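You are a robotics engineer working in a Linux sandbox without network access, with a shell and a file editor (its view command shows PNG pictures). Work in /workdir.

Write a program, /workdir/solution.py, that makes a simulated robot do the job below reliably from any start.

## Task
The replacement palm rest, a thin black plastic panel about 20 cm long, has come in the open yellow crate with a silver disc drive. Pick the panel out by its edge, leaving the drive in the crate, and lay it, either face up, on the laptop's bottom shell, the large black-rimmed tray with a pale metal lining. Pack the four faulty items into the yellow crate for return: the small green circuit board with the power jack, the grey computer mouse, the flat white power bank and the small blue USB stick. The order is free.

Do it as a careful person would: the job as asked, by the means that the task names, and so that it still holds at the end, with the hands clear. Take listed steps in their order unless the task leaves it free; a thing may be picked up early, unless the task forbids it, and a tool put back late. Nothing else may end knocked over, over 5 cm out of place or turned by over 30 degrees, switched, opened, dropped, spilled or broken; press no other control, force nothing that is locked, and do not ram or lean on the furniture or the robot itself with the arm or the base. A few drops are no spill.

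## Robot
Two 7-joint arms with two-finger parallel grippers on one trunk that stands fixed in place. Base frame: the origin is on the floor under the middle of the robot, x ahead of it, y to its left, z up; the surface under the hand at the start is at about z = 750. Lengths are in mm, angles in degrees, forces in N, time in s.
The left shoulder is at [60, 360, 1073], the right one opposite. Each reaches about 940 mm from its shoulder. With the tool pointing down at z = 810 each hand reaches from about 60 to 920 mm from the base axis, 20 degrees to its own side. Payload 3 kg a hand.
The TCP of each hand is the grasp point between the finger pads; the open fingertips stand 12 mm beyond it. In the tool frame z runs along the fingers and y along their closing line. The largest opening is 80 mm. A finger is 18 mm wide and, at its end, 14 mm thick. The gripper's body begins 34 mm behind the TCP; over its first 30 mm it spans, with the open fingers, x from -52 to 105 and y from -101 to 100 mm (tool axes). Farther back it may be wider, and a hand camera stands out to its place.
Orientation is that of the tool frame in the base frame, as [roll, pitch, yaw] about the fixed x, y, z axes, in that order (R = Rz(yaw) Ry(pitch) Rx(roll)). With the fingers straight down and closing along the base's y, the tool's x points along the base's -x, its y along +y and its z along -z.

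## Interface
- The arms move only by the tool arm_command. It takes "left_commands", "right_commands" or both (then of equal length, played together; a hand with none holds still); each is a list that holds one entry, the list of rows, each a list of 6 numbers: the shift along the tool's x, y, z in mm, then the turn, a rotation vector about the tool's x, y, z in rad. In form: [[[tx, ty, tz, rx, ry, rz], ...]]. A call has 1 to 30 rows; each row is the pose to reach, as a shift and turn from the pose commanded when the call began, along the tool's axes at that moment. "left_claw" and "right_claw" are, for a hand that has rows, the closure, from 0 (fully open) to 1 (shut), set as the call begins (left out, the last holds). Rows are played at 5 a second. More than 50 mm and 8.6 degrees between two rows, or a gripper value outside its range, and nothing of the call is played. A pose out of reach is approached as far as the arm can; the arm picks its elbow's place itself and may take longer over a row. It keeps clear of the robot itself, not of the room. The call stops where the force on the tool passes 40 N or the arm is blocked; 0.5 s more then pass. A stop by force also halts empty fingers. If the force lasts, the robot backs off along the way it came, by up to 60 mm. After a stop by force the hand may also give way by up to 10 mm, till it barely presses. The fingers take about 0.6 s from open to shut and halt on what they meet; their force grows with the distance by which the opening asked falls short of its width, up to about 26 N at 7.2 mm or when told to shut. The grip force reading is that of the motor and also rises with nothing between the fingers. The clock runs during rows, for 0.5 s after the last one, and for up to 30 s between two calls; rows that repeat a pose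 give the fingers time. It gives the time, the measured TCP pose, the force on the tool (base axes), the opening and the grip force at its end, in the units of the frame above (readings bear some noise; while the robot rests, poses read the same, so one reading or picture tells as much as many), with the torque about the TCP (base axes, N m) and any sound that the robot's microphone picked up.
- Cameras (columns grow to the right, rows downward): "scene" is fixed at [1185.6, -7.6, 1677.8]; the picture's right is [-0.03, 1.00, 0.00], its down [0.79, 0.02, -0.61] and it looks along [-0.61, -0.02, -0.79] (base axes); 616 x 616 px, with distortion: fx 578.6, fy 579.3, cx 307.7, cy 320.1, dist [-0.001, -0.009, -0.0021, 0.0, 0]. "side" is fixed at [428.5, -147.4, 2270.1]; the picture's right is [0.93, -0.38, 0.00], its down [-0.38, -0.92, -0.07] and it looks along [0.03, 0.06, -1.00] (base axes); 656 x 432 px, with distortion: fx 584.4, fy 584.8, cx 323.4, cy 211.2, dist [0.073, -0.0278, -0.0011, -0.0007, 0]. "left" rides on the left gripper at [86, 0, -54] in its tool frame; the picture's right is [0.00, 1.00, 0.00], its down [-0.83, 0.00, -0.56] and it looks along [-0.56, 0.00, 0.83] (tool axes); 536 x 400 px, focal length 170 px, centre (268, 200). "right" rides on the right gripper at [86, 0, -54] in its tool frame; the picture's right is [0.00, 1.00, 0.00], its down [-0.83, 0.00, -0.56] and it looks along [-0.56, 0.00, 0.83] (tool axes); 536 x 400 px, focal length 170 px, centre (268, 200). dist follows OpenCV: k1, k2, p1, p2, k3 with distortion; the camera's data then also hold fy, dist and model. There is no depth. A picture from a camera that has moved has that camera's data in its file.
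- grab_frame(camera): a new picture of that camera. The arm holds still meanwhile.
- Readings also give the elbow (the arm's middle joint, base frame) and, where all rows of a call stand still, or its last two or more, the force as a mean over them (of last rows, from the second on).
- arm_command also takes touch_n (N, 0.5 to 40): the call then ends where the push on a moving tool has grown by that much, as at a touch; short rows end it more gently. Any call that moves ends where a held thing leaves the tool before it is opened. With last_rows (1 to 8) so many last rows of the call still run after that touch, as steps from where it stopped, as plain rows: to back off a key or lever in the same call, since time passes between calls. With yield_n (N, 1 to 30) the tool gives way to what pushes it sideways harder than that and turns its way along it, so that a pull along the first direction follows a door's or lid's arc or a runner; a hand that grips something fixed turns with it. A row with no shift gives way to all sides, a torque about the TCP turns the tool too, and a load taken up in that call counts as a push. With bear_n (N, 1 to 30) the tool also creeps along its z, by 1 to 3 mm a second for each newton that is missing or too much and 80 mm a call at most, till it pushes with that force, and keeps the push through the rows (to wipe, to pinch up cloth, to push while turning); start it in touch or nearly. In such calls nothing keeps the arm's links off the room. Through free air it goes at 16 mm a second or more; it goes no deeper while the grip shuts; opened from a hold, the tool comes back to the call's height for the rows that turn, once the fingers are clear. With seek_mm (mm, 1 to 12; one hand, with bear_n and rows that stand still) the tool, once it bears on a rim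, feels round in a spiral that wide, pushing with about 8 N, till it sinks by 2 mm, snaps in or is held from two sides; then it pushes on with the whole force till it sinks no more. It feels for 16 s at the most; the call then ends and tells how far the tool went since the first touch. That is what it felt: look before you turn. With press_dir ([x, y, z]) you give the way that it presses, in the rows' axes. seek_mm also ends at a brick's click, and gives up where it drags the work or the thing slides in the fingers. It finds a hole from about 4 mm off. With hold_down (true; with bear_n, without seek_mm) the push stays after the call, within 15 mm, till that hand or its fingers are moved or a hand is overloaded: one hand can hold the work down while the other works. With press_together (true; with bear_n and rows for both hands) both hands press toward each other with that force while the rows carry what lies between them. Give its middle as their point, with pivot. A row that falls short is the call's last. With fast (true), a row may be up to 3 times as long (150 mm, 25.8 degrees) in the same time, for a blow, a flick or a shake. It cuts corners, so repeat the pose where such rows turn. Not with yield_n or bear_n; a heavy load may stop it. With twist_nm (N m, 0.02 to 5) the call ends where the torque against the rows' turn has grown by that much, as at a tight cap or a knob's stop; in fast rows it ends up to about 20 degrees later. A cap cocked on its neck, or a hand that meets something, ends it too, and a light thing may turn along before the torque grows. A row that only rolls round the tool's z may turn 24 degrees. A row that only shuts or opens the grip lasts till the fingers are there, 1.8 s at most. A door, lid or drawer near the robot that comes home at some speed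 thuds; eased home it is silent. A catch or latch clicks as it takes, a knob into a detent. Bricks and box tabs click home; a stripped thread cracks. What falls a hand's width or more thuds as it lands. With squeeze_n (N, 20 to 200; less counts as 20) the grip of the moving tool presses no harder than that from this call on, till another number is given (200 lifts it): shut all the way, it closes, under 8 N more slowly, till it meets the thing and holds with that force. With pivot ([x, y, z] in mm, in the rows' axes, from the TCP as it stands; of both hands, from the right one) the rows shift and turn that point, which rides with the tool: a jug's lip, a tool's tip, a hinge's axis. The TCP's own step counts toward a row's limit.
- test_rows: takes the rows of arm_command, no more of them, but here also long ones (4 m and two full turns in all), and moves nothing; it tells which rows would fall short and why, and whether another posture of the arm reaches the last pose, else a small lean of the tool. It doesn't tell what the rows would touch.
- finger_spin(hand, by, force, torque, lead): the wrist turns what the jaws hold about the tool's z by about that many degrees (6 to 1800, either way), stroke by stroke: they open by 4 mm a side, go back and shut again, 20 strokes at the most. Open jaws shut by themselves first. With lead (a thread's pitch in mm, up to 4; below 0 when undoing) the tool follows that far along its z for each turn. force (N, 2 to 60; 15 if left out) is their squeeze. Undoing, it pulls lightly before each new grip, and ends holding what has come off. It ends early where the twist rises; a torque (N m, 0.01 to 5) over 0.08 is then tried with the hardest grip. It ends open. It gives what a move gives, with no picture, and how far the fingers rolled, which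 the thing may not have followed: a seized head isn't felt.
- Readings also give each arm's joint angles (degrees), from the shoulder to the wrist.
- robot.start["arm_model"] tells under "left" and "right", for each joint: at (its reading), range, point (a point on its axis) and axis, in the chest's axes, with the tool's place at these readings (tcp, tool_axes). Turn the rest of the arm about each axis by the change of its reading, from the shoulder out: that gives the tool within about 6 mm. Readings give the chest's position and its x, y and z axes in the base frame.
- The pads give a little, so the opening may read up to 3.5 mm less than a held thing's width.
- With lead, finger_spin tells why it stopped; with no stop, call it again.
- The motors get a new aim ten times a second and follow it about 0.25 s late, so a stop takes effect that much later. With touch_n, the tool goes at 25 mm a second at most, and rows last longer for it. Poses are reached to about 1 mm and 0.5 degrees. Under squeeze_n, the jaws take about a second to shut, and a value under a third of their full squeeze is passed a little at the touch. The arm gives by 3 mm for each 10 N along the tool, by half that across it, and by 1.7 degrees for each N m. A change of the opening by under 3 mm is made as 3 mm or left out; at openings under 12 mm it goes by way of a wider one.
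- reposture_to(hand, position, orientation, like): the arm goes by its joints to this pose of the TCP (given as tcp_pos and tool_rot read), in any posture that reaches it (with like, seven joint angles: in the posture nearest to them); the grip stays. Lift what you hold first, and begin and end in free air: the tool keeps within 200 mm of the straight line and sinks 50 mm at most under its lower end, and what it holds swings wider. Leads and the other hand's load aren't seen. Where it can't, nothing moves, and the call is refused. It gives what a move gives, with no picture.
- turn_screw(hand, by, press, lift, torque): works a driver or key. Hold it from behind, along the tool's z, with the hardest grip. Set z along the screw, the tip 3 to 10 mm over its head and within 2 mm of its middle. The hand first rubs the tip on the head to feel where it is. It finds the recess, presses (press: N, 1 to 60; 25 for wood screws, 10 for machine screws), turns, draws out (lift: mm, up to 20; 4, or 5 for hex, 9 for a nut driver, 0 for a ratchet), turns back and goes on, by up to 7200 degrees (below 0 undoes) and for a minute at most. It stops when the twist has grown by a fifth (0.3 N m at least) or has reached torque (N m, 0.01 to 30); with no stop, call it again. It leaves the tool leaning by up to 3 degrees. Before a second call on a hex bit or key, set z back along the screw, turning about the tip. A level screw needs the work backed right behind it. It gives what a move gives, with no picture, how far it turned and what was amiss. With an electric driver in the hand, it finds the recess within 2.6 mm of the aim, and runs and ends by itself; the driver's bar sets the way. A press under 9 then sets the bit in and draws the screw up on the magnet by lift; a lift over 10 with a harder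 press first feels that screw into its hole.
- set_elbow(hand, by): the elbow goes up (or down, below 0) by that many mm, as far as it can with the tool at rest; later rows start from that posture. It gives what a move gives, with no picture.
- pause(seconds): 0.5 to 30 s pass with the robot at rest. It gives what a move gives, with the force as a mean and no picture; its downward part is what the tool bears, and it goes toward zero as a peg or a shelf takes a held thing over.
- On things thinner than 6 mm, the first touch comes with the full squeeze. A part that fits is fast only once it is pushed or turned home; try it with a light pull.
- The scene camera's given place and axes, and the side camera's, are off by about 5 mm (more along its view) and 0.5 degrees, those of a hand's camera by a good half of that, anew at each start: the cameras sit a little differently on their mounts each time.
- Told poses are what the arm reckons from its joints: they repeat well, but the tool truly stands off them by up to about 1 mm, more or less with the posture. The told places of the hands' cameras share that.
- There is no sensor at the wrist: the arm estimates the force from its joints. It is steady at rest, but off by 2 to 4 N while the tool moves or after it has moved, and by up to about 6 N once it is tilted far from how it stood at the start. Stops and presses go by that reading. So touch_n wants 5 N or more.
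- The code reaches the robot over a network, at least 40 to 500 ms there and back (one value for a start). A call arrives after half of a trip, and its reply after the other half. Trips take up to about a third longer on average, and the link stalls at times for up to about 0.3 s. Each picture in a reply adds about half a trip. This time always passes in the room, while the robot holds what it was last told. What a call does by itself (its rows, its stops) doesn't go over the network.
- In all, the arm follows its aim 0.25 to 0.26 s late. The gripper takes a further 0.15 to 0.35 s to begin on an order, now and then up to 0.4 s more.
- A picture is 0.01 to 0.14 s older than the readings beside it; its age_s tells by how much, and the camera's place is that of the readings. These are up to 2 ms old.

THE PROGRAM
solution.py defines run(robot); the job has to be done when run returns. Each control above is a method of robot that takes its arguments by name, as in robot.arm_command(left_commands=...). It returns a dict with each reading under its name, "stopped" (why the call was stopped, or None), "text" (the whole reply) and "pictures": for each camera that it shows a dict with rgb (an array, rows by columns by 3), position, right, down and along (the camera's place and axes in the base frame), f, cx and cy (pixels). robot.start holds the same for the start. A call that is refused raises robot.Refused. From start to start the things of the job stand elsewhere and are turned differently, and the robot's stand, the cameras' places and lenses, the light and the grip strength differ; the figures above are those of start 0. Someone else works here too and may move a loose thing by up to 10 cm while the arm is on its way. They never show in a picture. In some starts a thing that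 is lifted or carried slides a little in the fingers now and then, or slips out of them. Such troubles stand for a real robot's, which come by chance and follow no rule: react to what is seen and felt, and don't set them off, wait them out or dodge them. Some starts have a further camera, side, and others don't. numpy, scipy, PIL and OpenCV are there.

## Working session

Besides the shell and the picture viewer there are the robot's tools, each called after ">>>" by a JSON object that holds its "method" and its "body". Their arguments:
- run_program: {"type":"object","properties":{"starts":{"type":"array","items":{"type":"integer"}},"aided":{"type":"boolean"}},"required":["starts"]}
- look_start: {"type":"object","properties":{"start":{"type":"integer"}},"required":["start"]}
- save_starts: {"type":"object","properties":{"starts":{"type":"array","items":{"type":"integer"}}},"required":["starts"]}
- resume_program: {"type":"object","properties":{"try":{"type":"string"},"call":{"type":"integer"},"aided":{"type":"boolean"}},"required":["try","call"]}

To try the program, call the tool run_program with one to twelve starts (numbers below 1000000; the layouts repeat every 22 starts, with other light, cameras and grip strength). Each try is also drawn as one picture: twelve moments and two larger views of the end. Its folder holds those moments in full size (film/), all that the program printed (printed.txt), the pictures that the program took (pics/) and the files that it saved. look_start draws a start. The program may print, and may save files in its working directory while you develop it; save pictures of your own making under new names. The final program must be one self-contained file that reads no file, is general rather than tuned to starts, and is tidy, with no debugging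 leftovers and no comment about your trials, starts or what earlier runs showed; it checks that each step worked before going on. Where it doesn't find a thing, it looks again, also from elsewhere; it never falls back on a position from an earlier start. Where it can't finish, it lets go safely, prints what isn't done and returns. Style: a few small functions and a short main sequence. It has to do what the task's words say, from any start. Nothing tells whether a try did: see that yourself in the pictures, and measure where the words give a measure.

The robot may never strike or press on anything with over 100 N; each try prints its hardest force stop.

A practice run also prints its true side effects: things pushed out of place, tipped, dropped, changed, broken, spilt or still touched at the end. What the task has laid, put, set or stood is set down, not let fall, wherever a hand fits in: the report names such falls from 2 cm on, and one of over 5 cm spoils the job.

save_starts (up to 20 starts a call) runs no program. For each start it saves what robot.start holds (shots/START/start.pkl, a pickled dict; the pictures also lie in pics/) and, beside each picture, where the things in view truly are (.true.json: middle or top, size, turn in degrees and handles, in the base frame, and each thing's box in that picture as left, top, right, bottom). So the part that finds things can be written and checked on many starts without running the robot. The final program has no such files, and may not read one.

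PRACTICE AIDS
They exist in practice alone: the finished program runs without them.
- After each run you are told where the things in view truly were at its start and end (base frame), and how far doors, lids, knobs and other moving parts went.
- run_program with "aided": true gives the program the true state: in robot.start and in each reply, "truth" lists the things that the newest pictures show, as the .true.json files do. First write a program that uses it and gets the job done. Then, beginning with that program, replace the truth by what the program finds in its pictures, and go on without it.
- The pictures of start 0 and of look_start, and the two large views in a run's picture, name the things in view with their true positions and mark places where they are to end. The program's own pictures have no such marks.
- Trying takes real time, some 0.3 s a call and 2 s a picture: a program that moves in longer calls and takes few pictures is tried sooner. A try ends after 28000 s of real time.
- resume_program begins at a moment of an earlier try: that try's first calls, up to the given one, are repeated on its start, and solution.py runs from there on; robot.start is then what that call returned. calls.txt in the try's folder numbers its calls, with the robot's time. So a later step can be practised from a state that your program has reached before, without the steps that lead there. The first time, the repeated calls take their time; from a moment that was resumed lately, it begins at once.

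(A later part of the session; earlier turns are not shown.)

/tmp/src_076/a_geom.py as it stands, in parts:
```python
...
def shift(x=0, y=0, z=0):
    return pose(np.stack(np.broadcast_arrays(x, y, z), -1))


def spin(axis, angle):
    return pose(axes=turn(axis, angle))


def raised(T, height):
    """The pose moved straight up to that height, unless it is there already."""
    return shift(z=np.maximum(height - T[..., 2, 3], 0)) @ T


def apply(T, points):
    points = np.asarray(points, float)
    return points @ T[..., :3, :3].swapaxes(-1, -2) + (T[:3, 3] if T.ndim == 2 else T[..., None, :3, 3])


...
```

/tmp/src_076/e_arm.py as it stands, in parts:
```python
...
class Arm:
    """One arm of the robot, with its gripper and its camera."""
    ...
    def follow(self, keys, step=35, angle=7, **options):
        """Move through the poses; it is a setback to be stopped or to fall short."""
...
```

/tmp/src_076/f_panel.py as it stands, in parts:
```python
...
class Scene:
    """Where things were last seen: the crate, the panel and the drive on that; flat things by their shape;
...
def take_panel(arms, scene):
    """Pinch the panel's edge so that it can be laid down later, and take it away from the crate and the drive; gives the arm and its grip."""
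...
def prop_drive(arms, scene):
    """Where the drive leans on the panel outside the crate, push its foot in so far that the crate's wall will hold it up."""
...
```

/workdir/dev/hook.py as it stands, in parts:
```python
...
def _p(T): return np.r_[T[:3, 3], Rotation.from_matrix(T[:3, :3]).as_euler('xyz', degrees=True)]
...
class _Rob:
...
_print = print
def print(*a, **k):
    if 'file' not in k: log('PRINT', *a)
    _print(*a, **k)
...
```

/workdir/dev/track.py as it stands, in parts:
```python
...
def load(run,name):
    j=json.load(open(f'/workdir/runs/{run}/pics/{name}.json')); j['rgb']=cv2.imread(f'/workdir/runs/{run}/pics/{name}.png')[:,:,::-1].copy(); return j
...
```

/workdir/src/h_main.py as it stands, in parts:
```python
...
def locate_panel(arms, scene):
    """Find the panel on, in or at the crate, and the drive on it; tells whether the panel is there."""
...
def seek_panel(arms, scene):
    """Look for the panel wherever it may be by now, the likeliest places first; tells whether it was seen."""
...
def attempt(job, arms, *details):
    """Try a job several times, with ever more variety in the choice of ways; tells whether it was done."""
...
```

```bash
cd /workdir; ls runs/077_start258/pics | grep png | tr '\n' ' '; echo; sed -n 40,100p runs/077_start258/calls.txt | tr '\n' ';'; echo; ls runs/077_start265/pics | grep png | tr '\n' ' '; cat dev/x_noop.py dev/x_drive.py dev/x_step.py; ls runs/077_start258/pics | grep true | head
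```

```text
000_left.png 000_right.png 000_scene.png 000_side.png 005_left.png 007_left.png 011_left.png 016_right.png 019_right.png 022_right.png 025_right.png 028_right.png 031_right.png 036_left.png 040_left.png 043_left.png 046_left.png 051_right.png 072_right.png 076_right.png 078_right.png 083_left.png 087_left.png 089_left.png 092_left.png 097_right.png 122_right.png 127_left.png 130_left.png 132_left.png 135_left.png 137_left.png 139_left.png 143_left.png 150_left.png 158_left.png 160_left.png 166_right.png 172_right.png 179_right.png 185_left.png 192_right.png 196_right.png 199_right.png 202_right.png 206_left.png 208_left.png 216_right.png 220_right.png 230_right.png 232_right.png 236_right.png 241_right.png 250_right.png 
40 78.6 s grab_frame;41 83.7 s arm_command;42 87.6 s arm_command;43 91.1 s reposture_to;44 92.4 s arm_command;45 95.0 s arm_command;46 97.2 s arm_command;47 99.0 s arm_command;48 102.0 s arm_command;49 103.2 s arm_command;50 107.3 s arm_command;51 110.0 s arm_command;52 112.0 s arm_command;53 116.6 s arm_command;54 121.0 s arm_command;55 121.2 s grab_frame;56 122.4 s arm_command;57 124.9 s arm_command;58 125.2 s grab_frame;59 127.8 s arm_command;60 128.1 s grab_frame;61 130.1 s arm_command;62 134.6 s arm_command;63 139.2 s arm_command;64 139.4 s grab_frame;65 140.7 s arm_command;66 143.2 s arm_command;67 143.5 s grab_frame;68 146.2 s arm_command;69 146.5 s grab_frame;70 152.6 s arm_command;71 152.9 s grab_frame;72 155.2 s arm_command;73 159.6 s arm_command;74 163.5 s arm_command;75 163.7 s grab_frame;76 173.4 s arm_command;77 177.1 s arm_command;78 181.5 s arm_command;79 184.0 s arm_command;80 185.9 s arm_command;81 189.2 s arm_command;82 191.6 s arm_command;83 195.5 s arm_command;84 196.8 s arm_command;85 199.9 s arm_command;86 201.7 s arm_command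;87 204.8 s arm_command;88 205.8 s arm_command;89 209.1 s arm_command;90 212.4 s arm_command;91 215.8 s arm_command;92 218.8 s arm_command;93 222.9 s arm_command;94 227.9 s arm_command;95 228.1 s grab_frame;96 231.0 s arm_command;97 235.2 s arm_command;98 239.6 s arm_command;99 239.8 s grab_frame;100 240.9 s arm_command;
000_left.png 000_right.png 000_scene.png 000_side.png 005_left.png 007_left.png 011_left.png 016_right.png 018_right.png 022_right.png 025_right.png 028_right.png 031_right.png 036_left.png 040_left.png 042_left.png 045_left.png 050_right.png 056_left.png 061_right.png 085_left.png 090_right.png 094_right.png 096_right.png 098_right.png 101_right.png 106_left.png 109_left.png 116_left.png 124_left.png 127_left.png 130_left.png 136_left.png 144_left.png 146_left.png 150_left.png 154_left.png 156_left.png 161_left.png 163_left.png 166_left.png 171_left.png 174_left.png 176_left.png 178_left.png 182_left.png 186_left.png 189_left.png 191_left.png 194_left.png 197_left.png 202_left.png 205_left.png 208_left.png 210_left.png 213_left.png 219_left.png 227_left.png 232_right.png 236_right.png 241_right.png 249_right.png 
def run(robot):
    o = robot.grab_frame(camera='scene')
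    for t in o['truth']:
        if 'drive' in t['name'] or t['name'] in ('palm rest', 'parts bin'): _print(t['name'], t['centre'], t.get('yaw'), t.get('tilt'), t.get('now'))
    _print({k: v for k, v in o.items() if 'tcp' in k or 'rot' in k})

def run(robot):
    arms, scene = [Arm(robot, 'left'), Arm(robot, 'right')], Scene()
    arms[0].other, arms[1].other = arms[::-1]
    def show(tag, arm):
        print(tag, arm.pose[:3, 3].round(), arm.width, [(t['name'], t['centre'], t.get('yaw'), t.get('tilt')) for t in arm.state.get('truth', []) if t['name'] == 'disc drive'])
    scene.crate = shift(437, -191, TABLE) @ spin(Z, 179)
    D = shift(328, -110, 810) @ spin(Z, -2) @ spin(Y, -62)
    body = [block([-64, -63, -6.5], [64, 63, 6.5])]
    along, angle, roll = combinations([10, 25, 40, 50], [0, 20, 35, 50, 65], [-90, 90])
    grips = shift(along, 63 - 5, 0) @ spin(Z, 90 - angle) @ spin(Y, -90) @ spin(Z, roll)
    paths, costs = [], []
    for g in grips:
        near = D @ g @ shift(z=-40)
        for turnz in (0, 15, 30, 45):
            inside = shift(437 - 25, -191, 754 + 66 + 40 * np.sin(np.radians(turnz))) @ spin(Y, -80) @ spin(Z, -turnz)
            up = pose(170 * D[:3, 0]) @ D
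            keys = np.array([raised(near, 1050), near, D @ g, up @ g, shift(z=150) @ inside @ g, inside @ g])
            P = np.concatenate([keys[:1], *blend(keys[:-1], keys[1:], 6)])
            room = min(clearance(P[:13], hand(26), scene.solids()).min(), clearance(P[13:], hand(14), scene.solids()).min(), clearance(g[None], hand(26), body).min() + 2)
            paths.append(P); costs.append(0.2 * turnz - min(room, 8) if room > -1 else np.inf)
    print(np.isfinite(costs).sum())
    arm, n = approach(arms, paths, np.array(costs), scene.solids())
    P = paths[n][::6]
    arm.grip(26); arm.follow([P[1]]); arm.feel([P[2]]); arm.grip(0); show('grip', arm)
    arm.follow([P[3], P[4]], 15, 4); show('over', arm)
    arm.feel([shift(z=-15) @ P[5]]); show('down', arm)
    arm.grip(30); show('open', arm)
    arm.follow([arm.pose @ shift(z=-25), raised(arm.pose @ shift(z=-25), 1000)], 15); show('out', arm)

C = shift(446, -38, 750) @ spin(Z, 124 + 180)
def _state(o, tag=''):
    t = {x['name']: x for x in o['truth']}
    p, d, tr, c, b = (t.get(n) for n in ('palm rest', 'disc drive', 'disc drive tray', 'parts bin', 'disc drive eject button'))
    _print(tag, 'P', p and (p['tilt'], p['yaw']), 'D', d and (apply(inv(C), d['centre']).round(), d['yaw']), 'T', tr and tr['now'], 'B', b and b['now'], 'C', apply(inv(C), c['centre'])[0].round(1))
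def key(t, more=0):
    a, h = (np.interp(t, RAMP[:7, 2], RAMP[:7, i]) for i in (0, 1))
    return C @ shift(a + more, 0, h) @ spin(Y, t)
def run(robot):
    arm = Arm(robot, 'left'); arm.claw = 0
    G = inv(key(10)) @ arm.pose
    for t in (13, 15, 16, 17, 18, 19, 20):
        arm.follow([key(t) @ G], 13, 0.5)
    _state(robot.grab_frame(camera='scene'))
    for more in (1, 2, 3, 4, 6, 8):
        arm.follow([key(20, more) @ G], 0.5, 0.5); _state(robot.grab_frame(camera='scene'), more)
```

View /workdir/runs/077_start258/film.png

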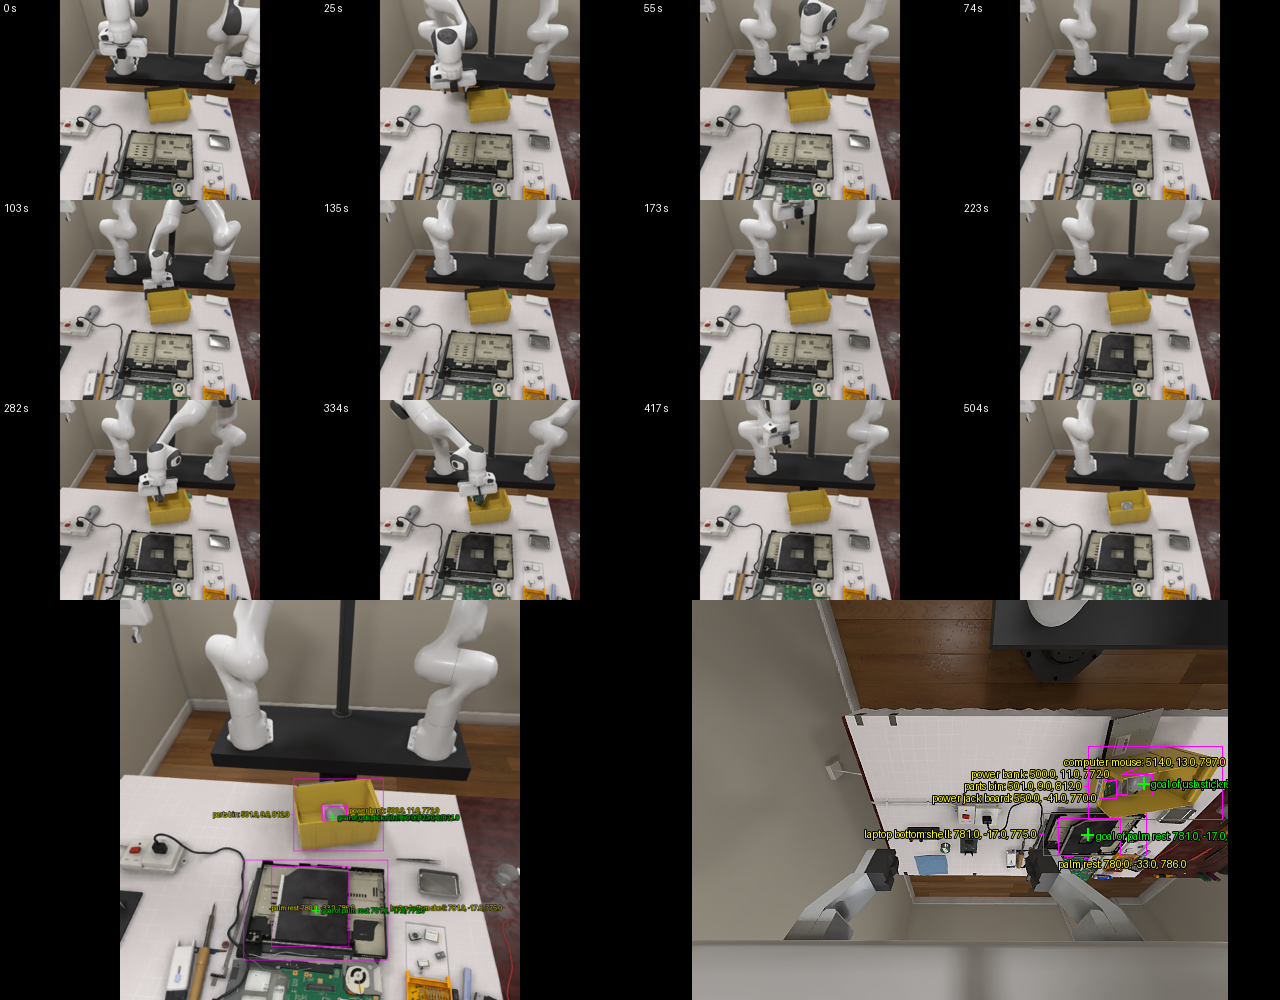

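```bash
cd /workdir; cat dev/hook.py | head -60; cat dev/x_take.py; python3 - <<'E'
import json,glob
for s in (15,16,19):
    for f in sorted(glob.glob(f'/workdir/shots/{s}/**/*.true.json',recursive=True)):
        for t in json.load(open(f)) if isinstance(json.load(open(f)),list) else json.load(open(f)).get('things',[]):
            if t['name'] in('disc drive','palm rest','parts bin'): print(s,f[-20:],t)
E
```

```text
# ======== development hook
import time as _time, pickle as _pickle, traceback as _tb
np.set_printoptions(precision=1, suppress=True, linewidth=200)
_L = open('log.txt', 'w'); _T0 = _time.time(); _S = {'truth': {}, 'n': 0, 'time': 0, 'pic': 0}
def log(*a): print('%6.1f %4.0f #%d' % (_S['time'], _time.time() - _T0, _S['n']), *a, file=_L, flush=True)
def _p(T): return np.r_[T[:3, 3], Rotation.from_matrix(T[:3, :3]).as_euler('xyz', degrees=True)]
_N = {'USB stick': 'usb stick', 'circuit board': 'power jack board', 'power bank': 'power bank', 'mouse': 'computer mouse', 'shell': 'laptop bottom shell', 'drive': 'disc drive'}
def _tr(n):
    t = _S['truth'].get(n); return t and (t['centre'], t.get('yaw'), t.get('tilt'))
def _inhand(o, h):
    T = pose(np.array(o[h + '_tcp_pos']), Rotation.from_euler('xyz', o[h + '_tool_rot'], degrees=True).as_matrix())
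    if o[h + '_finger_force'] < 8 or o[h + '_gripper_width'] < 3: _S[h] = None; return
    c = [(norm(np.subtract(t['centre'], T[:3, 3])), t) for t in o.get('truth', []) if t['name'] in ('palm rest', 'usb stick', 'power jack board', 'power bank', 'computer mouse')]
    if not c: return
    t = min(c, key=lambda x: x[0])[1]; r = apply(inv(T), t['centre'])
    if _S.get(h) is None or norm(r - _S[h]) > 2.5: log('      INHAND', t['name'], r, 'tilt', t['tilt']); _S[h] = r
class _Rob:
    def __init__(s, r): s.r = r; s.start = r.start; s.Refused = r.Refused; s.see(r.start)
    def see(s, o):
        for t in o.get('truth', []) or []:
            old = _S['truth'].get(t['name'])
            if old and 'centre' in t and norm(np.subtract(old['centre'], t['centre'])) > 2.5 and (t['centre'][2] < 905 or 'drive' in t['name']): log('      truth moved', t['name'], old['centre'], '->', t['centre'], t.get('yaw'), t.get('tilt'))
            if old and 'drive' in t['name'] and abs(old.get('now', 0) - t.get('now', 0)) > 0.3: log('      TRAY', t['name'], t['now'])
            _S['truth'][t['name']] = t
    def __getattr__(s, name):
        def f(**k):
            try: o = getattr(s.r, name)(**k)
            except s.r.Refused as e: log('    REFUSED', name, str(e)[:200]); raise
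            _S['n'] += 1; _S['time'] = o.get('time', _S['time']); s.see(o)
            h = k.get('hand') or ('left' if 'left_commands' in k else 'right')
            if name in ('arm_command', 'reposture_to'):
                log('     ', name[:3], h[0], len(k.get(h + '_commands', [[]])[0]), np.array(o[h + '_tcp_pos']), np.array(o[h + '_tool_rot']).round(), 'w', o[h + '_gripper_width'], 'F', o[h + '_contact_force'], 'q', np.array(o[h + '_joint angles']).round().astype(int), 'like %s' % np.round(k['like']) if 'like' in k else '', o['stopped'] or '')
                _inhand(o, h)
            elif name == 'grab_frame': _S['pic'] += 1
            else: log('     ', name, k)
            return o
        return f
def _wrap(name, show):
    g = globals(); f = g[name]
    def w(*a, **k):
        r = f(*a, **k); log(name, show(a, r)); return r
    g[name] = w
_wrap('find_crate', lambda a, r: (_p(r[0]), round(r[1], 1), _tr('parts bin')))
_wrap('find_panel', lambda a, r: (_p(r[0] @ shift(z=6.5)), round(r[1], 1), _tr('palm rest')))
_wrap('find_shape', lambda a, r: (a[1].name, _p(r[0])[[0, 1, 2, 5]], round(float(r[1]), 2), _tr(_N.get(a[1].name, 'palm rest')), 'pic', _S['pic']))
_wrap('find_flat_panel', lambda a, r: (_p(r[0])[[0, 1, 2, 5]], round(float(r[1]), 2), _tr('palm rest'), 'pic', _S['pic']))
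_wrap('find_fallen_panel', lambda a, r: (_p(r[0] @ shift(z=6.5)), round(r[1], 1), _tr('palm rest'), 'pic', _S['pic']))
_wrap('see_packed', lambda a, r: (a[2].name, r))
_wrap('take_panel', lambda a, r: (r[1][:2, 3], r[1][:2, 2]))
_wrap('pick', lambda a, r: (r[0].name, a[2].width, offset(a[1].places[a[2]] @ DOWN, r[0].pose)))
_wrap('camera_mount', lambda a, r: r)
_wrap('best_ways', lambda a, r: (len(a[1]), len(r), r and (round(r[0][0], 1), round(float(a[2][r[0][1]]), 1), r[0][2].name)))
_fc = fit_crate
def fit_crate(v, g):
    r = _fc(v, g)
    if len(v) == 1: log('fit_crate', offset(g, r[0]), round(r[1], 1), _p(r[0])[[0, 1, 5]], _tr('parts bin'))
    return r
_print = print

def _state(o):
    t = {x['name']: x for x in o['truth']}
    p, d, tr, c = (t.get(n) for n in ('palm rest', 'disc drive', 'disc drive tray', 'parts bin'))
    _print('P', p and (p['centre'], p['yaw'], p['tilt']), 'D', d and (d['centre'], d['yaw'], d['tilt'], d['foot_top_z'][0]), 'T', tr and (tr['handles'][0], tr['now']), 'C', c and (c['centre'][:2], c['yaw']))
def run(robot):
    robot = _Rob(robot)
    arms, scene = [Arm(robot, 'left'), Arm(robot, 'right')], Scene()
    arms[0].other, arms[1].other = arms[::-1]
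    attempt(survey, arms, scene); seek_panel(arms, scene)
    arm, grip = take_panel(arms, scene)
    _print('edge', (arm.pose @ inv(grip) @ EDGES)[:4, 2, 3].argmin(), arm.name, grip[:2, 3])
15 s/000_left.true.json {'name': 'palm rest', 'centre': [332.0, -98.0, 832.0], 'size': [178.0, 204.0, 13.0], 'yaw': 179.0, 'tilt': 63, 'foot_top_z': [750.0, 914.0]}
15 s/000_left.true.json {'name': 'parts bin', 'centre': [435.0, -191.0, 812.0], 'size': [150.0, 235.0, 125.0], 'yaw': 179.0, 'tilt': 0, 'foot_top_z': [750.0, 875.0], 'handles': [[437.0, -76.0, 815.0]], 'box': [0, 0, 109, 54]}
15 /000_right.true.json {'name': 'palm rest', 'centre': [332.0, -98.0, 832.0], 'size': [178.0, 204.0, 13.0], 'yaw': 179.0, 'tilt': 63, 'foot_top_z': [750.0, 914.0]}
15 /000_right.true.json {'name': 'parts bin', 'centre': [435.0, -191.0, 812.0], 'size': [150.0, 235.0, 125.0], 'yaw': 179.0, 'tilt': 0, 'foot_top_z': [750.0, 875.0], 'handles': [[437.0, -76.0, 815.0]], 'box': [229, 0, 406, 78]}
15 /000_scene.true.json {'name': 'palm rest', 'centre': [332.0, -98.0, 832.0], 'size': [178.0, 204.0, 13.0], 'yaw': 179.0, 'tilt': 63, 'foot_top_z': [750.0, 914.0], 'box': [200, 248, 316, 287]}
15 /000_scene.true.json {'name': 'parts bin', 'centre': [435.0, -191.0, 812.0], 'size': [150.0, 235.0, 125.0], 'yaw': 179.0, 'tilt': 0, 'foot_top_z': [750.0, 875.0], 'handles': [[437.0, -76.0, 815.0]], 'box': [137, 264, 280, 379]}
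15 s/000_side.true.json {'name': 'palm rest', 'centre': [332.0, -98.0, 832.0], 'size': [178.0, 204.0, 13.0], 'yaw': 179.0, 'tilt': 63, 'foot_top_z': [750.0, 914.0], 'box': [323, 243, 429, 308]}
15 s/000_side.true.json {'name': 'parts bin', 'centre': [435.0, -191.0, 812.0], 'size': [150.0, 235.0, 125.0], 'yaw': 179.0, 'tilt': 0, 'foot_top_z': [750.0, 875.0], 'handles': [[437.0, -76.0, 815.0]], 'box': [360, 190, 478, 278]}
16 s/000_left.true.json {'name': 'palm rest', 'centre': [395.0, -44.0, 832.0], 'size': [178.0, 204.0, 13.0], 'yaw': -167.0, 'tilt': 63, 'foot_top_z': [750.0, 913.0], 'box': [0, 0, 88, 46]}
16 s/000_left.true.json {'name': 'parts bin', 'centre': [490.0, 7.0, 812.0], 'size': [150.0, 235.0, 125.0], 'yaw': 13.0, 'tilt': 0, 'foot_top_z': [750.0, 875.0], 'handles': [[516.0, -104.0, 815.0]], 'box': [0, 7, 181, 147]}
16 s/000_left.true.json {'name': 'disc drive', 'centre': [359.0, -56.0, 804.0], 'size': [128.0, 126.0, 13.0], 'yaw': -167.0, 'tilt': 52, 'foot_top_z': [750.0, 859.0], 'box': [0, 0, 51, 28]}
16 /000_right.true.json {'name': 'palm rest', 'centre': [395.0, -44.0, 832.0], 'size': [178.0, 204.0, 13.0], 'yaw': -167.0, 'tilt': 63, 'foot_top_z': [750.0, 913.0], 'box': [298, 0, 497, 71]}
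16 /000_right.true.json {'name': 'parts bin', 'centre': [490.0, 7.0, 812.0], 'size': [150.0, 235.0, 125.0], 'yaw': 13.0, 'tilt': 0, 'foot_top_z': [750.0, 875.0], 'handles': [[516.0, -104.0, 815.0]], 'box': [310, 5, 504, 152]}
16 /000_right.true.json {'name': 'disc drive', 'centre': [359.0, -56.0, 804.0], 'size': [128.0, 126.0, 13.0], 'yaw': -167.0, 'tilt': 52, 'foot_top_z': [750.0, 859.0], 'box': [326, 0, 429, 35]}
16 /000_scene.true.json {'name': 'palm rest', 'centre': [395.0, -44.0, 832.0], 'size': [178.0, 204.0, 13.0], 'yaw': -167.0, 'tilt': 63, 'foot_top_z': [750.0, 913.0], 'box': [245, 282, 353, 313]}
16 /000_scene.true.json {'name': 'parts bin', 'centre': [490.0, 7.0, 812.0], 'size': [150.0, 235.0, 125.0], 'yaw': 13.0, 'tilt': 0, 'foot_top_z': [750.0, 875.0], 'handles': [[516.0, -104.0, 815.0]], 'box': [241, 297, 375, 404]}
16 /000_scene.true.json {'name': 'disc drive', 'centre': [359.0, -56.0, 804.0], 'size': [128.0, 126.0, 13.0], 'yaw': -167.0, 'tilt': 52, 'foot_top_z': [750.0, 859.0]}
16 s/000_side.true.json {'name': 'palm rest', 'centre': [395.0, -44.0, 832.0], 'size': [178.0, 204.0, 13.0], 'yaw': -167.0, 'tilt': 63, 'foot_top_z': [750.0, 913.0], 'box': [275, 208, 389, 303]}
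16 s/000_side.true.json {'name': 'parts bin', 'centre': [490.0, 7.0, 812.0], 'size': [150.0, 235.0, 125.0], 'yaw': 13.0, 'tilt': 0, 'foot_top_z': [750.0, 875.0], 'handles': [[516.0, -104.0, 815.0]], 'box': [264, 142, 407, 248]}
16 s/000_side.true.json {'name': 'disc drive', 'centre': [359.0, -56.0, 804.0], 'size': [128.0, 126.0, 13.0], 'yaw': -167.0, 'tilt': 52, 'foot_top_z': [750.0, 859.0], 'box': [284, 241, 360, 312]}
19 s/000_left.true.json {'name': 'palm rest', 'centre': [499.0, -14.0, 834.0], 'size': [178.0, 204.0, 13.0], 'yaw': 171.0, 'tilt': 67, 'foot_top_z': [750.0, 919.0], 'box': [40, 107, 184, 181]}
19 s/000_left.true.json {'name': 'parts bin', 'centre': [597.0, -26.0, 812.0], 'size': [150.0, 235.0, 125.0], 'yaw': -9.0, 'tilt': 0, 'foot_top_z': [750.0, 875.0], 'handles': [[579.0, -139.0, 815.0]], 'box': [87, 146, 201, 220]}
19 s/000_left.true.json {'name': 'disc drive', 'centre': [477.0, -29.0, 811.0], 'size': [128.0, 126.0, 13.0], 'yaw': 171.0, 'tilt': 67, 'foot_top_z': [750.0, 873.0], 'box': [69, 103, 166, 153]}
19 /000_right.true.json {'name': 'palm rest', 'centre': [499.0, -14.0, 834.0], 'size': [178.0, 204.0, 13.0], 'yaw': 171.0, 'tilt': 67, 'foot_top_z': [750.0, 919.0], 'box': [300, 52, 434, 125]}
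19 /000_right.true.json {'name': 'parts bin', 'centre': [597.0, -26.0, 812.0], 'size': [150.0, 235.0, 125.0], 'yaw': -9.0, 'tilt': 0, 'foot_top_z': [750.0, 875.0], 'handles': [[579.0, -139.0, 815.0]], 'box': [278, 88, 419, 185]}
19 /000_right.true.json {'name': 'disc drive', 'centre': [477.0, -29.0, 811.0], 'size': [128.0, 126.0, 13.0], 'yaw': 171.0, 'tilt': 67, 'foot_top_z': [750.0, 873.0], 'box': [314, 46, 393, 96]}
19 /000_scene.true.json {'name': 'palm rest', 'centre': [499.0, -14.0, 834.0], 'size': [178.0, 204.0, 13.0], 'yaw': 171.0, 'tilt': 67, 'foot_top_z': [750.0, 919.0], 'box': [286, 257, 374, 364]}
19 /000_scene.true.json {'name': 'parts bin', 'centre': [597.0, -26.0, 812.0], 'size': [150.0, 235.0, 125.0], 'yaw': -9.0, 'tilt': 0, 'foot_top_z': [750.0, 875.0], 'handles': [[579.0, -139.0, 815.0]], 'box': [222, 270, 362, 427]}
19 /000_scene.true.json {'name': 'disc drive', 'centre': [477.0, -29.0, 811.0], 'size': [128.0, 126.0, 13.0], 'yaw': 171.0, 'tilt': 67, 'foot_top_z': [750.0, 873.0], 'box': [308, 275, 366, 346]}
19 s/000_side.true.json {'name': 'palm rest', 'centre': [499.0, -14.0, 834.0], 'size': [178.0, 204.0, 13.0], 'yaw': 171.0, 'tilt': 67, 'foot_top_z': [750.0, 919.0], 'box': [287, 176, 366, 188]}
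19 s/000_side.true.json {'name': 'parts bin', 'centre': [597.0, -26.0, 812.0], 'size': [150.0, 235.0, 125.0], 'yaw': -9.0, 'tilt': 0, 'foot_top_z': [750.0, 875.0], 'handles': [[579.0, -139.0, 815.0]], 'box': [284, 180, 378, 250]}
19 s/000_side.true.json {'name': 'disc drive', 'centre': [477.0, -29.0, 811.0], 'size': [128.0, 126.0, 13.0], 'yaw': 171.0, 'tilt': 67, 'foot_top_z': [750.0, 873.0], 'box': [295, 173, 342, 183]}
```

```bash
cd /workdir; cat > dev/x_prop.py <<'E'

_B = {}
def _show(o, tag):
    t = {x['name']: x for x in o.get('truth', [])}
    p, d, c = (t.get(n) for n in ('palm rest', 'disc drive', 'parts bin'))
    if c and 'C' not in _B: _B['C'] = shift(*c['centre'][:2], 750) @ spin(Z, (c['yaw'] + 90) % 180 - 90) @ shift(-75)
    if d and 'D' not in _B: _B['D'] = np.array(d['centre'])
    f = lambda x: x and (apply(inv(_B['C']), x['centre']).round().tolist(), x['yaw'], x['tilt'])
    if _B.get('on'): _print(tag, 'P', f(p), 'D', f(d), d and round(norm(d['centre'] - _B['D'])), 'C', c and (apply(inv(_B['C']), c['centre'])[:2] - [75, 0]).round().tolist(), c and c['yaw'])
class _Rob2(_Rob):
    def __getattr__(s, name):
        g = _Rob.__getattr__(s, name)
        def f(**k):
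            o = g(**k); h = 'left' if 'left_commands' in k else 'right'
            if name == 'arm_command' and o[h + '_tcp_pos'][2] < 990 or name == 'grab_frame' and not _B.get('on'): _show(o, str(apply(inv(_B['C']), o[h + '_tcp_pos']).round()) if 'C' in _B else '')
            return o
        return f
def run(robot):
    robot = _Rob2(robot)
    arms, scene = [Arm(robot, 'left'), Arm(robot, 'right')], Scene()
    arms[0].other, arms[1].other = arms[::-1]
    attempt(survey, arms, scene); seek_panel(arms, scene)
    _B['on'] = 1
    _print('seen', _p(inv(_B['C']) @ scene.drive), _p(inv(_B['C']) @ scene.panel))
    prop_drive(arms, scene); locate_panel(arms, scene)
    _print('take')
    arm, grip = take_panel(arms, scene)
    arm.follow([raised(arm.pose, 1100)])
    _show(robot.grab_frame(camera='scene'), 'end'); _show(robot.grab_frame(camera=arm.name), 'end')
E
./mk src/*.py dev/hook.py dev/x_prop.py
```

```text
(no output)
```

>>> {"method": "run_program", "body": {"starts": [16,15,19], "aided": true}}

```text
start 16: the program crashed; ended at 10 s after 6 calls; force stops 0; side effects: none; picture: runs/078_start16/film.png
truly, at the start (base frame, mm): palm rest middle [395.0, -44.0, 832.0], turned -167.0 degrees; laptop bottom shell middle [781.0, -17.0, 775.0], turned 90.0 degrees; power bank middle [360.0, 326.0, 758.0], turned 168.0 degrees; parts bin middle [490.0, 7.0, 812.0], turned 13.0 degrees; power jack board middle [339.0, 133.0, 757.0], turned 98.0 degrees; computer mouse middle [543.0, -450.0, 769.0], turned -105.0 degrees; usb stick middle [464.0, 383.0, 754.0], turned 28.0 degrees; tweezers leg middle [602.0, 253.0, 754.0], turned to -0.0 degrees (shut 0.0, open 6.0); disc drive middle [359.0, -56.0, 804.0], turned -167.0 degrees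; tweezers middle [608.0, 256.0, 754.0], turned 90.0 degrees; disc drive tray middle [359.0, -67.0, 800.0], slid to 0.0 (shut 0.0, open 95.0); steel parts dish middle [680.0, 300.0, 759.0], turned 86.0 degrees; small plastic cup middle [650.0, 480.0, 772.0], turned 90.0 degrees; soldering iron cord middle [782.0, -277.0, 777.0]; soldering iron plug middle [665.0, -470.0, 807.0], turned 90.0 degrees
truly, at the end (base frame, mm): palm rest middle [395.0, -44.0, 832.0], turned -167.0 degrees; laptop bottom shell middle [781.0, -17.0, 775.0], turned 90.0 degrees; power bank middle [360.0, 326.0, 758.0], turned 168.0 degrees; parts bin middle [490.0, 7.0, 812.0], turned 13.0 degrees; power jack board middle [339.0, 133.0, 757.0], turned 98.0 degrees; computer mouse middle [543.0, -450.0, 769.0], turned -105.0 degrees; usb stick middle [464.0, 383.0, 754.0], turned 28.0 degrees; tweezers middle [608.0, 256.0, 754.0], turned 90.0 degrees; tweezers leg middle [602.0, 253.0, 754.0], turned to -0.0 degrees (shut 0.0, open 6.0); steel parts dish middle [680.0, 300.0, 759.0], turned 86.0 degrees; laptop speaker middle [833.0, 224.0, 756.0], turned 105.0 degrees; modem card middle [828.0, 265.0, 754.0], turned 78.0 degrees; laptop display middle [796.0, -31.0, 758.0], turned 90.0 degrees; bit case lid middle [864.0, 247.0, 753.0], turned to 180.0 degrees (shut 0.0, open 180.0); disc drive middle [359.0, -56.0, 804.0], turned -167.0 degrees; latch block middle [874.0, 280.0, 757.0], turned 110.0 degrees
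truly, parts that move: tweezers leg turns from 0 (shut) to 6 (open) degrees: -0 at the start, -0 to -0 on the way, -0 at the end; disc drive tray slides from 0 (shut) to 95 (open) mm: 0 at the start, 0 to 0 on the way, 0 at the end; bit case lid turns from 0 (shut) to 180 (open) degrees: 180 at the start, 180 to 180 on the way, 180 at the end
Traceback (most recent call last):
  File "solution.py", line 1468, in run
    attempt(survey, arms, scene); seek_panel(arms, scene)
    ~~~~~~~^^^^^^^^^^^^^^^^^^^^^
  File "solution.py", line 1351, in attempt
    job(arms, *details)
    ~~~^^^^^^^^^^^^^^^^
  File "solution.py", line 1147, in survey
    pictures.append(arm.picture())
                    ~~~~~~~~~~~^^
  File "solution.py", line 697, in picture
    return self.robot.grab_frame(camera=self.name)['pictures'][self.name]
           ~~~~~~~~~~~~~~~~~~~~~^^^^^^^^^^^^^^^^^^
  File "solution.py", line 1461, in f
    if name == 'arm_command' and o[h + '_tcp_pos'][2] < 990 or name == 'grab_frame' and not _B.get('on'): _show(o, str(apply(inv(_B['C']), o[h + '_tcp_pos']).round()) if 'C' in _B else '')
                                                                                                                                           ~^^^^^^^^^^^^^^^^
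KeyError: 'right_tcp_pos'

start 15: the program crashed; ended at 10 s after 6 calls; force stops 0; side effects: none; picture: runs/078_start15/film.png
truly, at the start (base frame, mm): palm rest middle [332.0, -98.0, 832.0], turned 179.0 degrees; laptop bottom shell middle [731.0, -67.0, 775.0], turned 90.0 degrees; power bank middle [334.0, 444.0, 757.0], turned -39.0 degrees; parts bin middle [435.0, -191.0, 812.0], turned 179.0 degrees; power jack board middle [356.0, 270.0, 757.0], turned 132.0 degrees; computer mouse middle [442.0, -394.0, 769.0], turned -55.0 degrees; usb stick middle [478.0, 86.0, 754.0], turned -5.0 degrees; soldering iron cord middle [732.0, -327.0, 777.0]; soldering iron plug middle [615.0, -520.0, 807.0], turned 90.0 degrees; display hinge rail middle [791.0, -265.0, 754.0], turned 177.0 degrees; laptop display middle [746.0, -81.0, 758.0], turned 90.0 degrees; steel parts dish middle [630.0, 250.0, 759.0], turned 86.0 degrees; copper braid coil middle [843.0, -283.0, 752.0], turned 90.0 degrees; tweezers leg middle [552.0, 203.0, 754.0], turned to -0.0 degrees (shut 0.0, open 6.0); tweezers middle [558.0, 206.0, 754.0], turned 90.0 degrees; modem card middle [778.0, 215.0, 754.0], turned 78.0 degrees
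truly, at the end (base frame, mm): palm rest middle [332.0, -98.0, 832.0], turned 179.0 degrees; laptop bottom shell middle [731.0, -67.0, 775.0], turned 90.0 degrees; power bank middle [334.0, 444.0, 757.0], turned -39.0 degrees; parts bin middle [435.0, -191.0, 812.0], turned 179.0 degrees; power jack board middle [356.0, 270.0, 757.0], turned 132.0 degrees; computer mouse middle [442.0, -394.0, 769.0], turned -55.0 degrees; usb stick middle [478.0, 86.0, 754.0], turned -5.0 degrees; tweezers middle [558.0, 206.0, 754.0], turned 90.0 degrees; tweezers leg middle [552.0, 203.0, 754.0], turned to -0.0 degrees (shut 0.0, open 6.0); steel parts dish middle [630.0, 250.0, 759.0], turned 86.0 degrees; laptop speaker middle [783.0, 174.0, 756.0], turned 105.0 degrees; modem card middle [778.0, 215.0, 754.0], turned 78.0 degrees; bit case lid middle [814.0, 197.0, 753.0], turned to 180.0 degrees (shut 0.0, open 180.0); latch block middle [824.0, 230.0, 757.0], turned 110.0 degrees; radio card middle [846.0, 188.0, 754.0], turned 98.0 degrees; laptop display middle [746.0, -81.0, 758.0], turned 90.0 degrees
truly, parts that move: tweezers leg turns from 0 (shut) to 6 (open) degrees: -0 at the start, -0 to -0 on the way, -0 at the end; multimeter dial turns from 0 (shut) to 120 (open) degrees: 0 at the start, 0 to 0 on the way, 0 at the end; bit case lid turns from 0 (shut) to 180 (open) degrees: 180 at the start, 180 to 180 on the way, 180 at the end
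Traceback (most recent call last):
  File "solution.py", line 1468, in run
    attempt(survey, arms, scene); seek_panel(arms, scene)
    ~~~~~~~^^^^^^^^^^^^^^^^^^^^^
  File "solution.py", line 1351, in attempt
    job(arms, *details)
    ~~~^^^^^^^^^^^^^^^^
  File "solution.py", line 1147, in survey
    pictures.append(arm.picture())
                    ~~~~~~~~~~~^^
  File "solution.py", line 697, in picture
    return self.robot.grab_frame(camera=self.name)['pictures'][self.name]
           ~~~~~~~~~~~~~~~~~~~~~^^^^^^^^^^^^^^^^^^
  File "solution.py", line 1461, in f
    if name == 'arm_command' and o[h + '_tcp_pos'][2] < 990 or name == 'grab_frame' and not _B.get('on'): _show(o, str(apply(inv(_B['C']), o[h + '_tcp_pos']).round()) if 'C' in _B else '')
                                                                                                                                           ~^^^^^^^^^^^^^^^^
KeyError: 'right_tcp_pos'

start 19: the program crashed; ended at 10 s after 6 calls; force stops 0; side effects: none; picture: runs/078_start19/film.png
truly, at the start (base frame, mm): palm rest middle [499.0, -14.0, 834.0], turned 171.0 degrees; laptop bottom shell middle [881.0, 33.0, 775.0], turned 90.0 degrees; power bank middle [552.0, 419.0, 758.0], turned 74.0 degrees; parts bin middle [597.0, -26.0, 812.0], turned -9.0 degrees; power jack board middle [471.0, 266.0, 757.0], turned -43.0 degrees; computer mouse middle [580.0, -432.0, 769.0], turned 68.0 degrees; usb stick middle [608.0, 219.0, 754.0], turned -31.0 degrees; disc drive middle [477.0, -29.0, 811.0], turned 171.0 degrees; disc drive tray middle [475.0, -39.0, 806.0], slid to 0.0 (shut 0.0, open 95.0)
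truly, at the end (base frame, mm): palm rest middle [499.0, -14.0, 834.0], turned 171.0 degrees; laptop bottom shell middle [881.0, 33.0, 775.0], turned 90.0 degrees; power bank middle [552.0, 419.0, 758.0], turned 74.0 degrees; parts bin middle [597.0, -26.0, 812.0], turned -9.0 degrees; power jack board middle [471.0, 266.0, 757.0], turned -43.0 degrees; computer mouse middle [580.0, -432.0, 769.0], turned 68.0 degrees; usb stick middle [608.0, 219.0, 754.0], turned -31.0 degrees; disc drive middle [477.0, -29.0, 811.0], turned 171.0 degrees; disc drive tray middle [475.0, -39.0, 806.0], slid to 0.0 (shut 0.0, open 95.0); tweezers middle [708.0, 306.0, 754.0], turned 90.0 degrees; tweezers leg middle [702.0, 303.0, 754.0], turned to -0.0 degrees (shut 0.0, open 6.0); steel parts dish middle [780.0, 350.0, 759.0], turned 86.0 degrees; laptop display middle [896.0, 19.0, 758.0], turned 90.0 degrees; laptop speaker middle [933.0, 274.0, 756.0], turned 105.0 degrees
truly, parts that move: disc drive tray slides from 0 (shut) to 95 (open) mm: 0 at the start, 0 to 0 on the way, 0 at the end; tweezers leg turns from 0 (shut) to 6 (open) degrees: -0 at the start, -0 to -0 on the way, -0 at the end
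Traceback (most recent call last):
  File "solution.py", line 1468, in run
    attempt(survey, arms, scene); seek_panel(arms, scene)
    ~~~~~~~^^^^^^^^^^^^^^^^^^^^^
  File "solution.py", line 1351, in attempt
    job(arms, *details)
    ~~~^^^^^^^^^^^^^^^^
  File "solution.py", line 1147, in survey
    pictures.append(arm.picture())
                    ~~~~~~~~~~~^^
  File "solution.py", line 697, in picture
    return self.robot.grab_frame(camera=self.name)['pictures'][self.name]
           ~~~~~~~~~~~~~~~~~~~~~^^^^^^^^^^^^^^^^^^
  File "solution.py", line 1461, in f
    if name == 'arm_command' and o[h + '_tcp_pos'][2] < 990 or name == 'grab_frame' and not _B.get('on'): _show(o, str(apply(inv(_B['C']), o[h + '_tcp_pos']).round()) if 'C' in _B else '')
                                                                                                                                           ~^^^^^^^^^^^^^^^^
KeyError: 'right_tcp_pos'
```

```bash
cd /workdir; sed -i "s/if 'C' in _B else '')/if 'C' in _B and name == 'arm_command' else '')/" dev/x_prop.py; ./mk src/*.py dev/hook.py dev/x_prop.py
```

```text
(no output)
```

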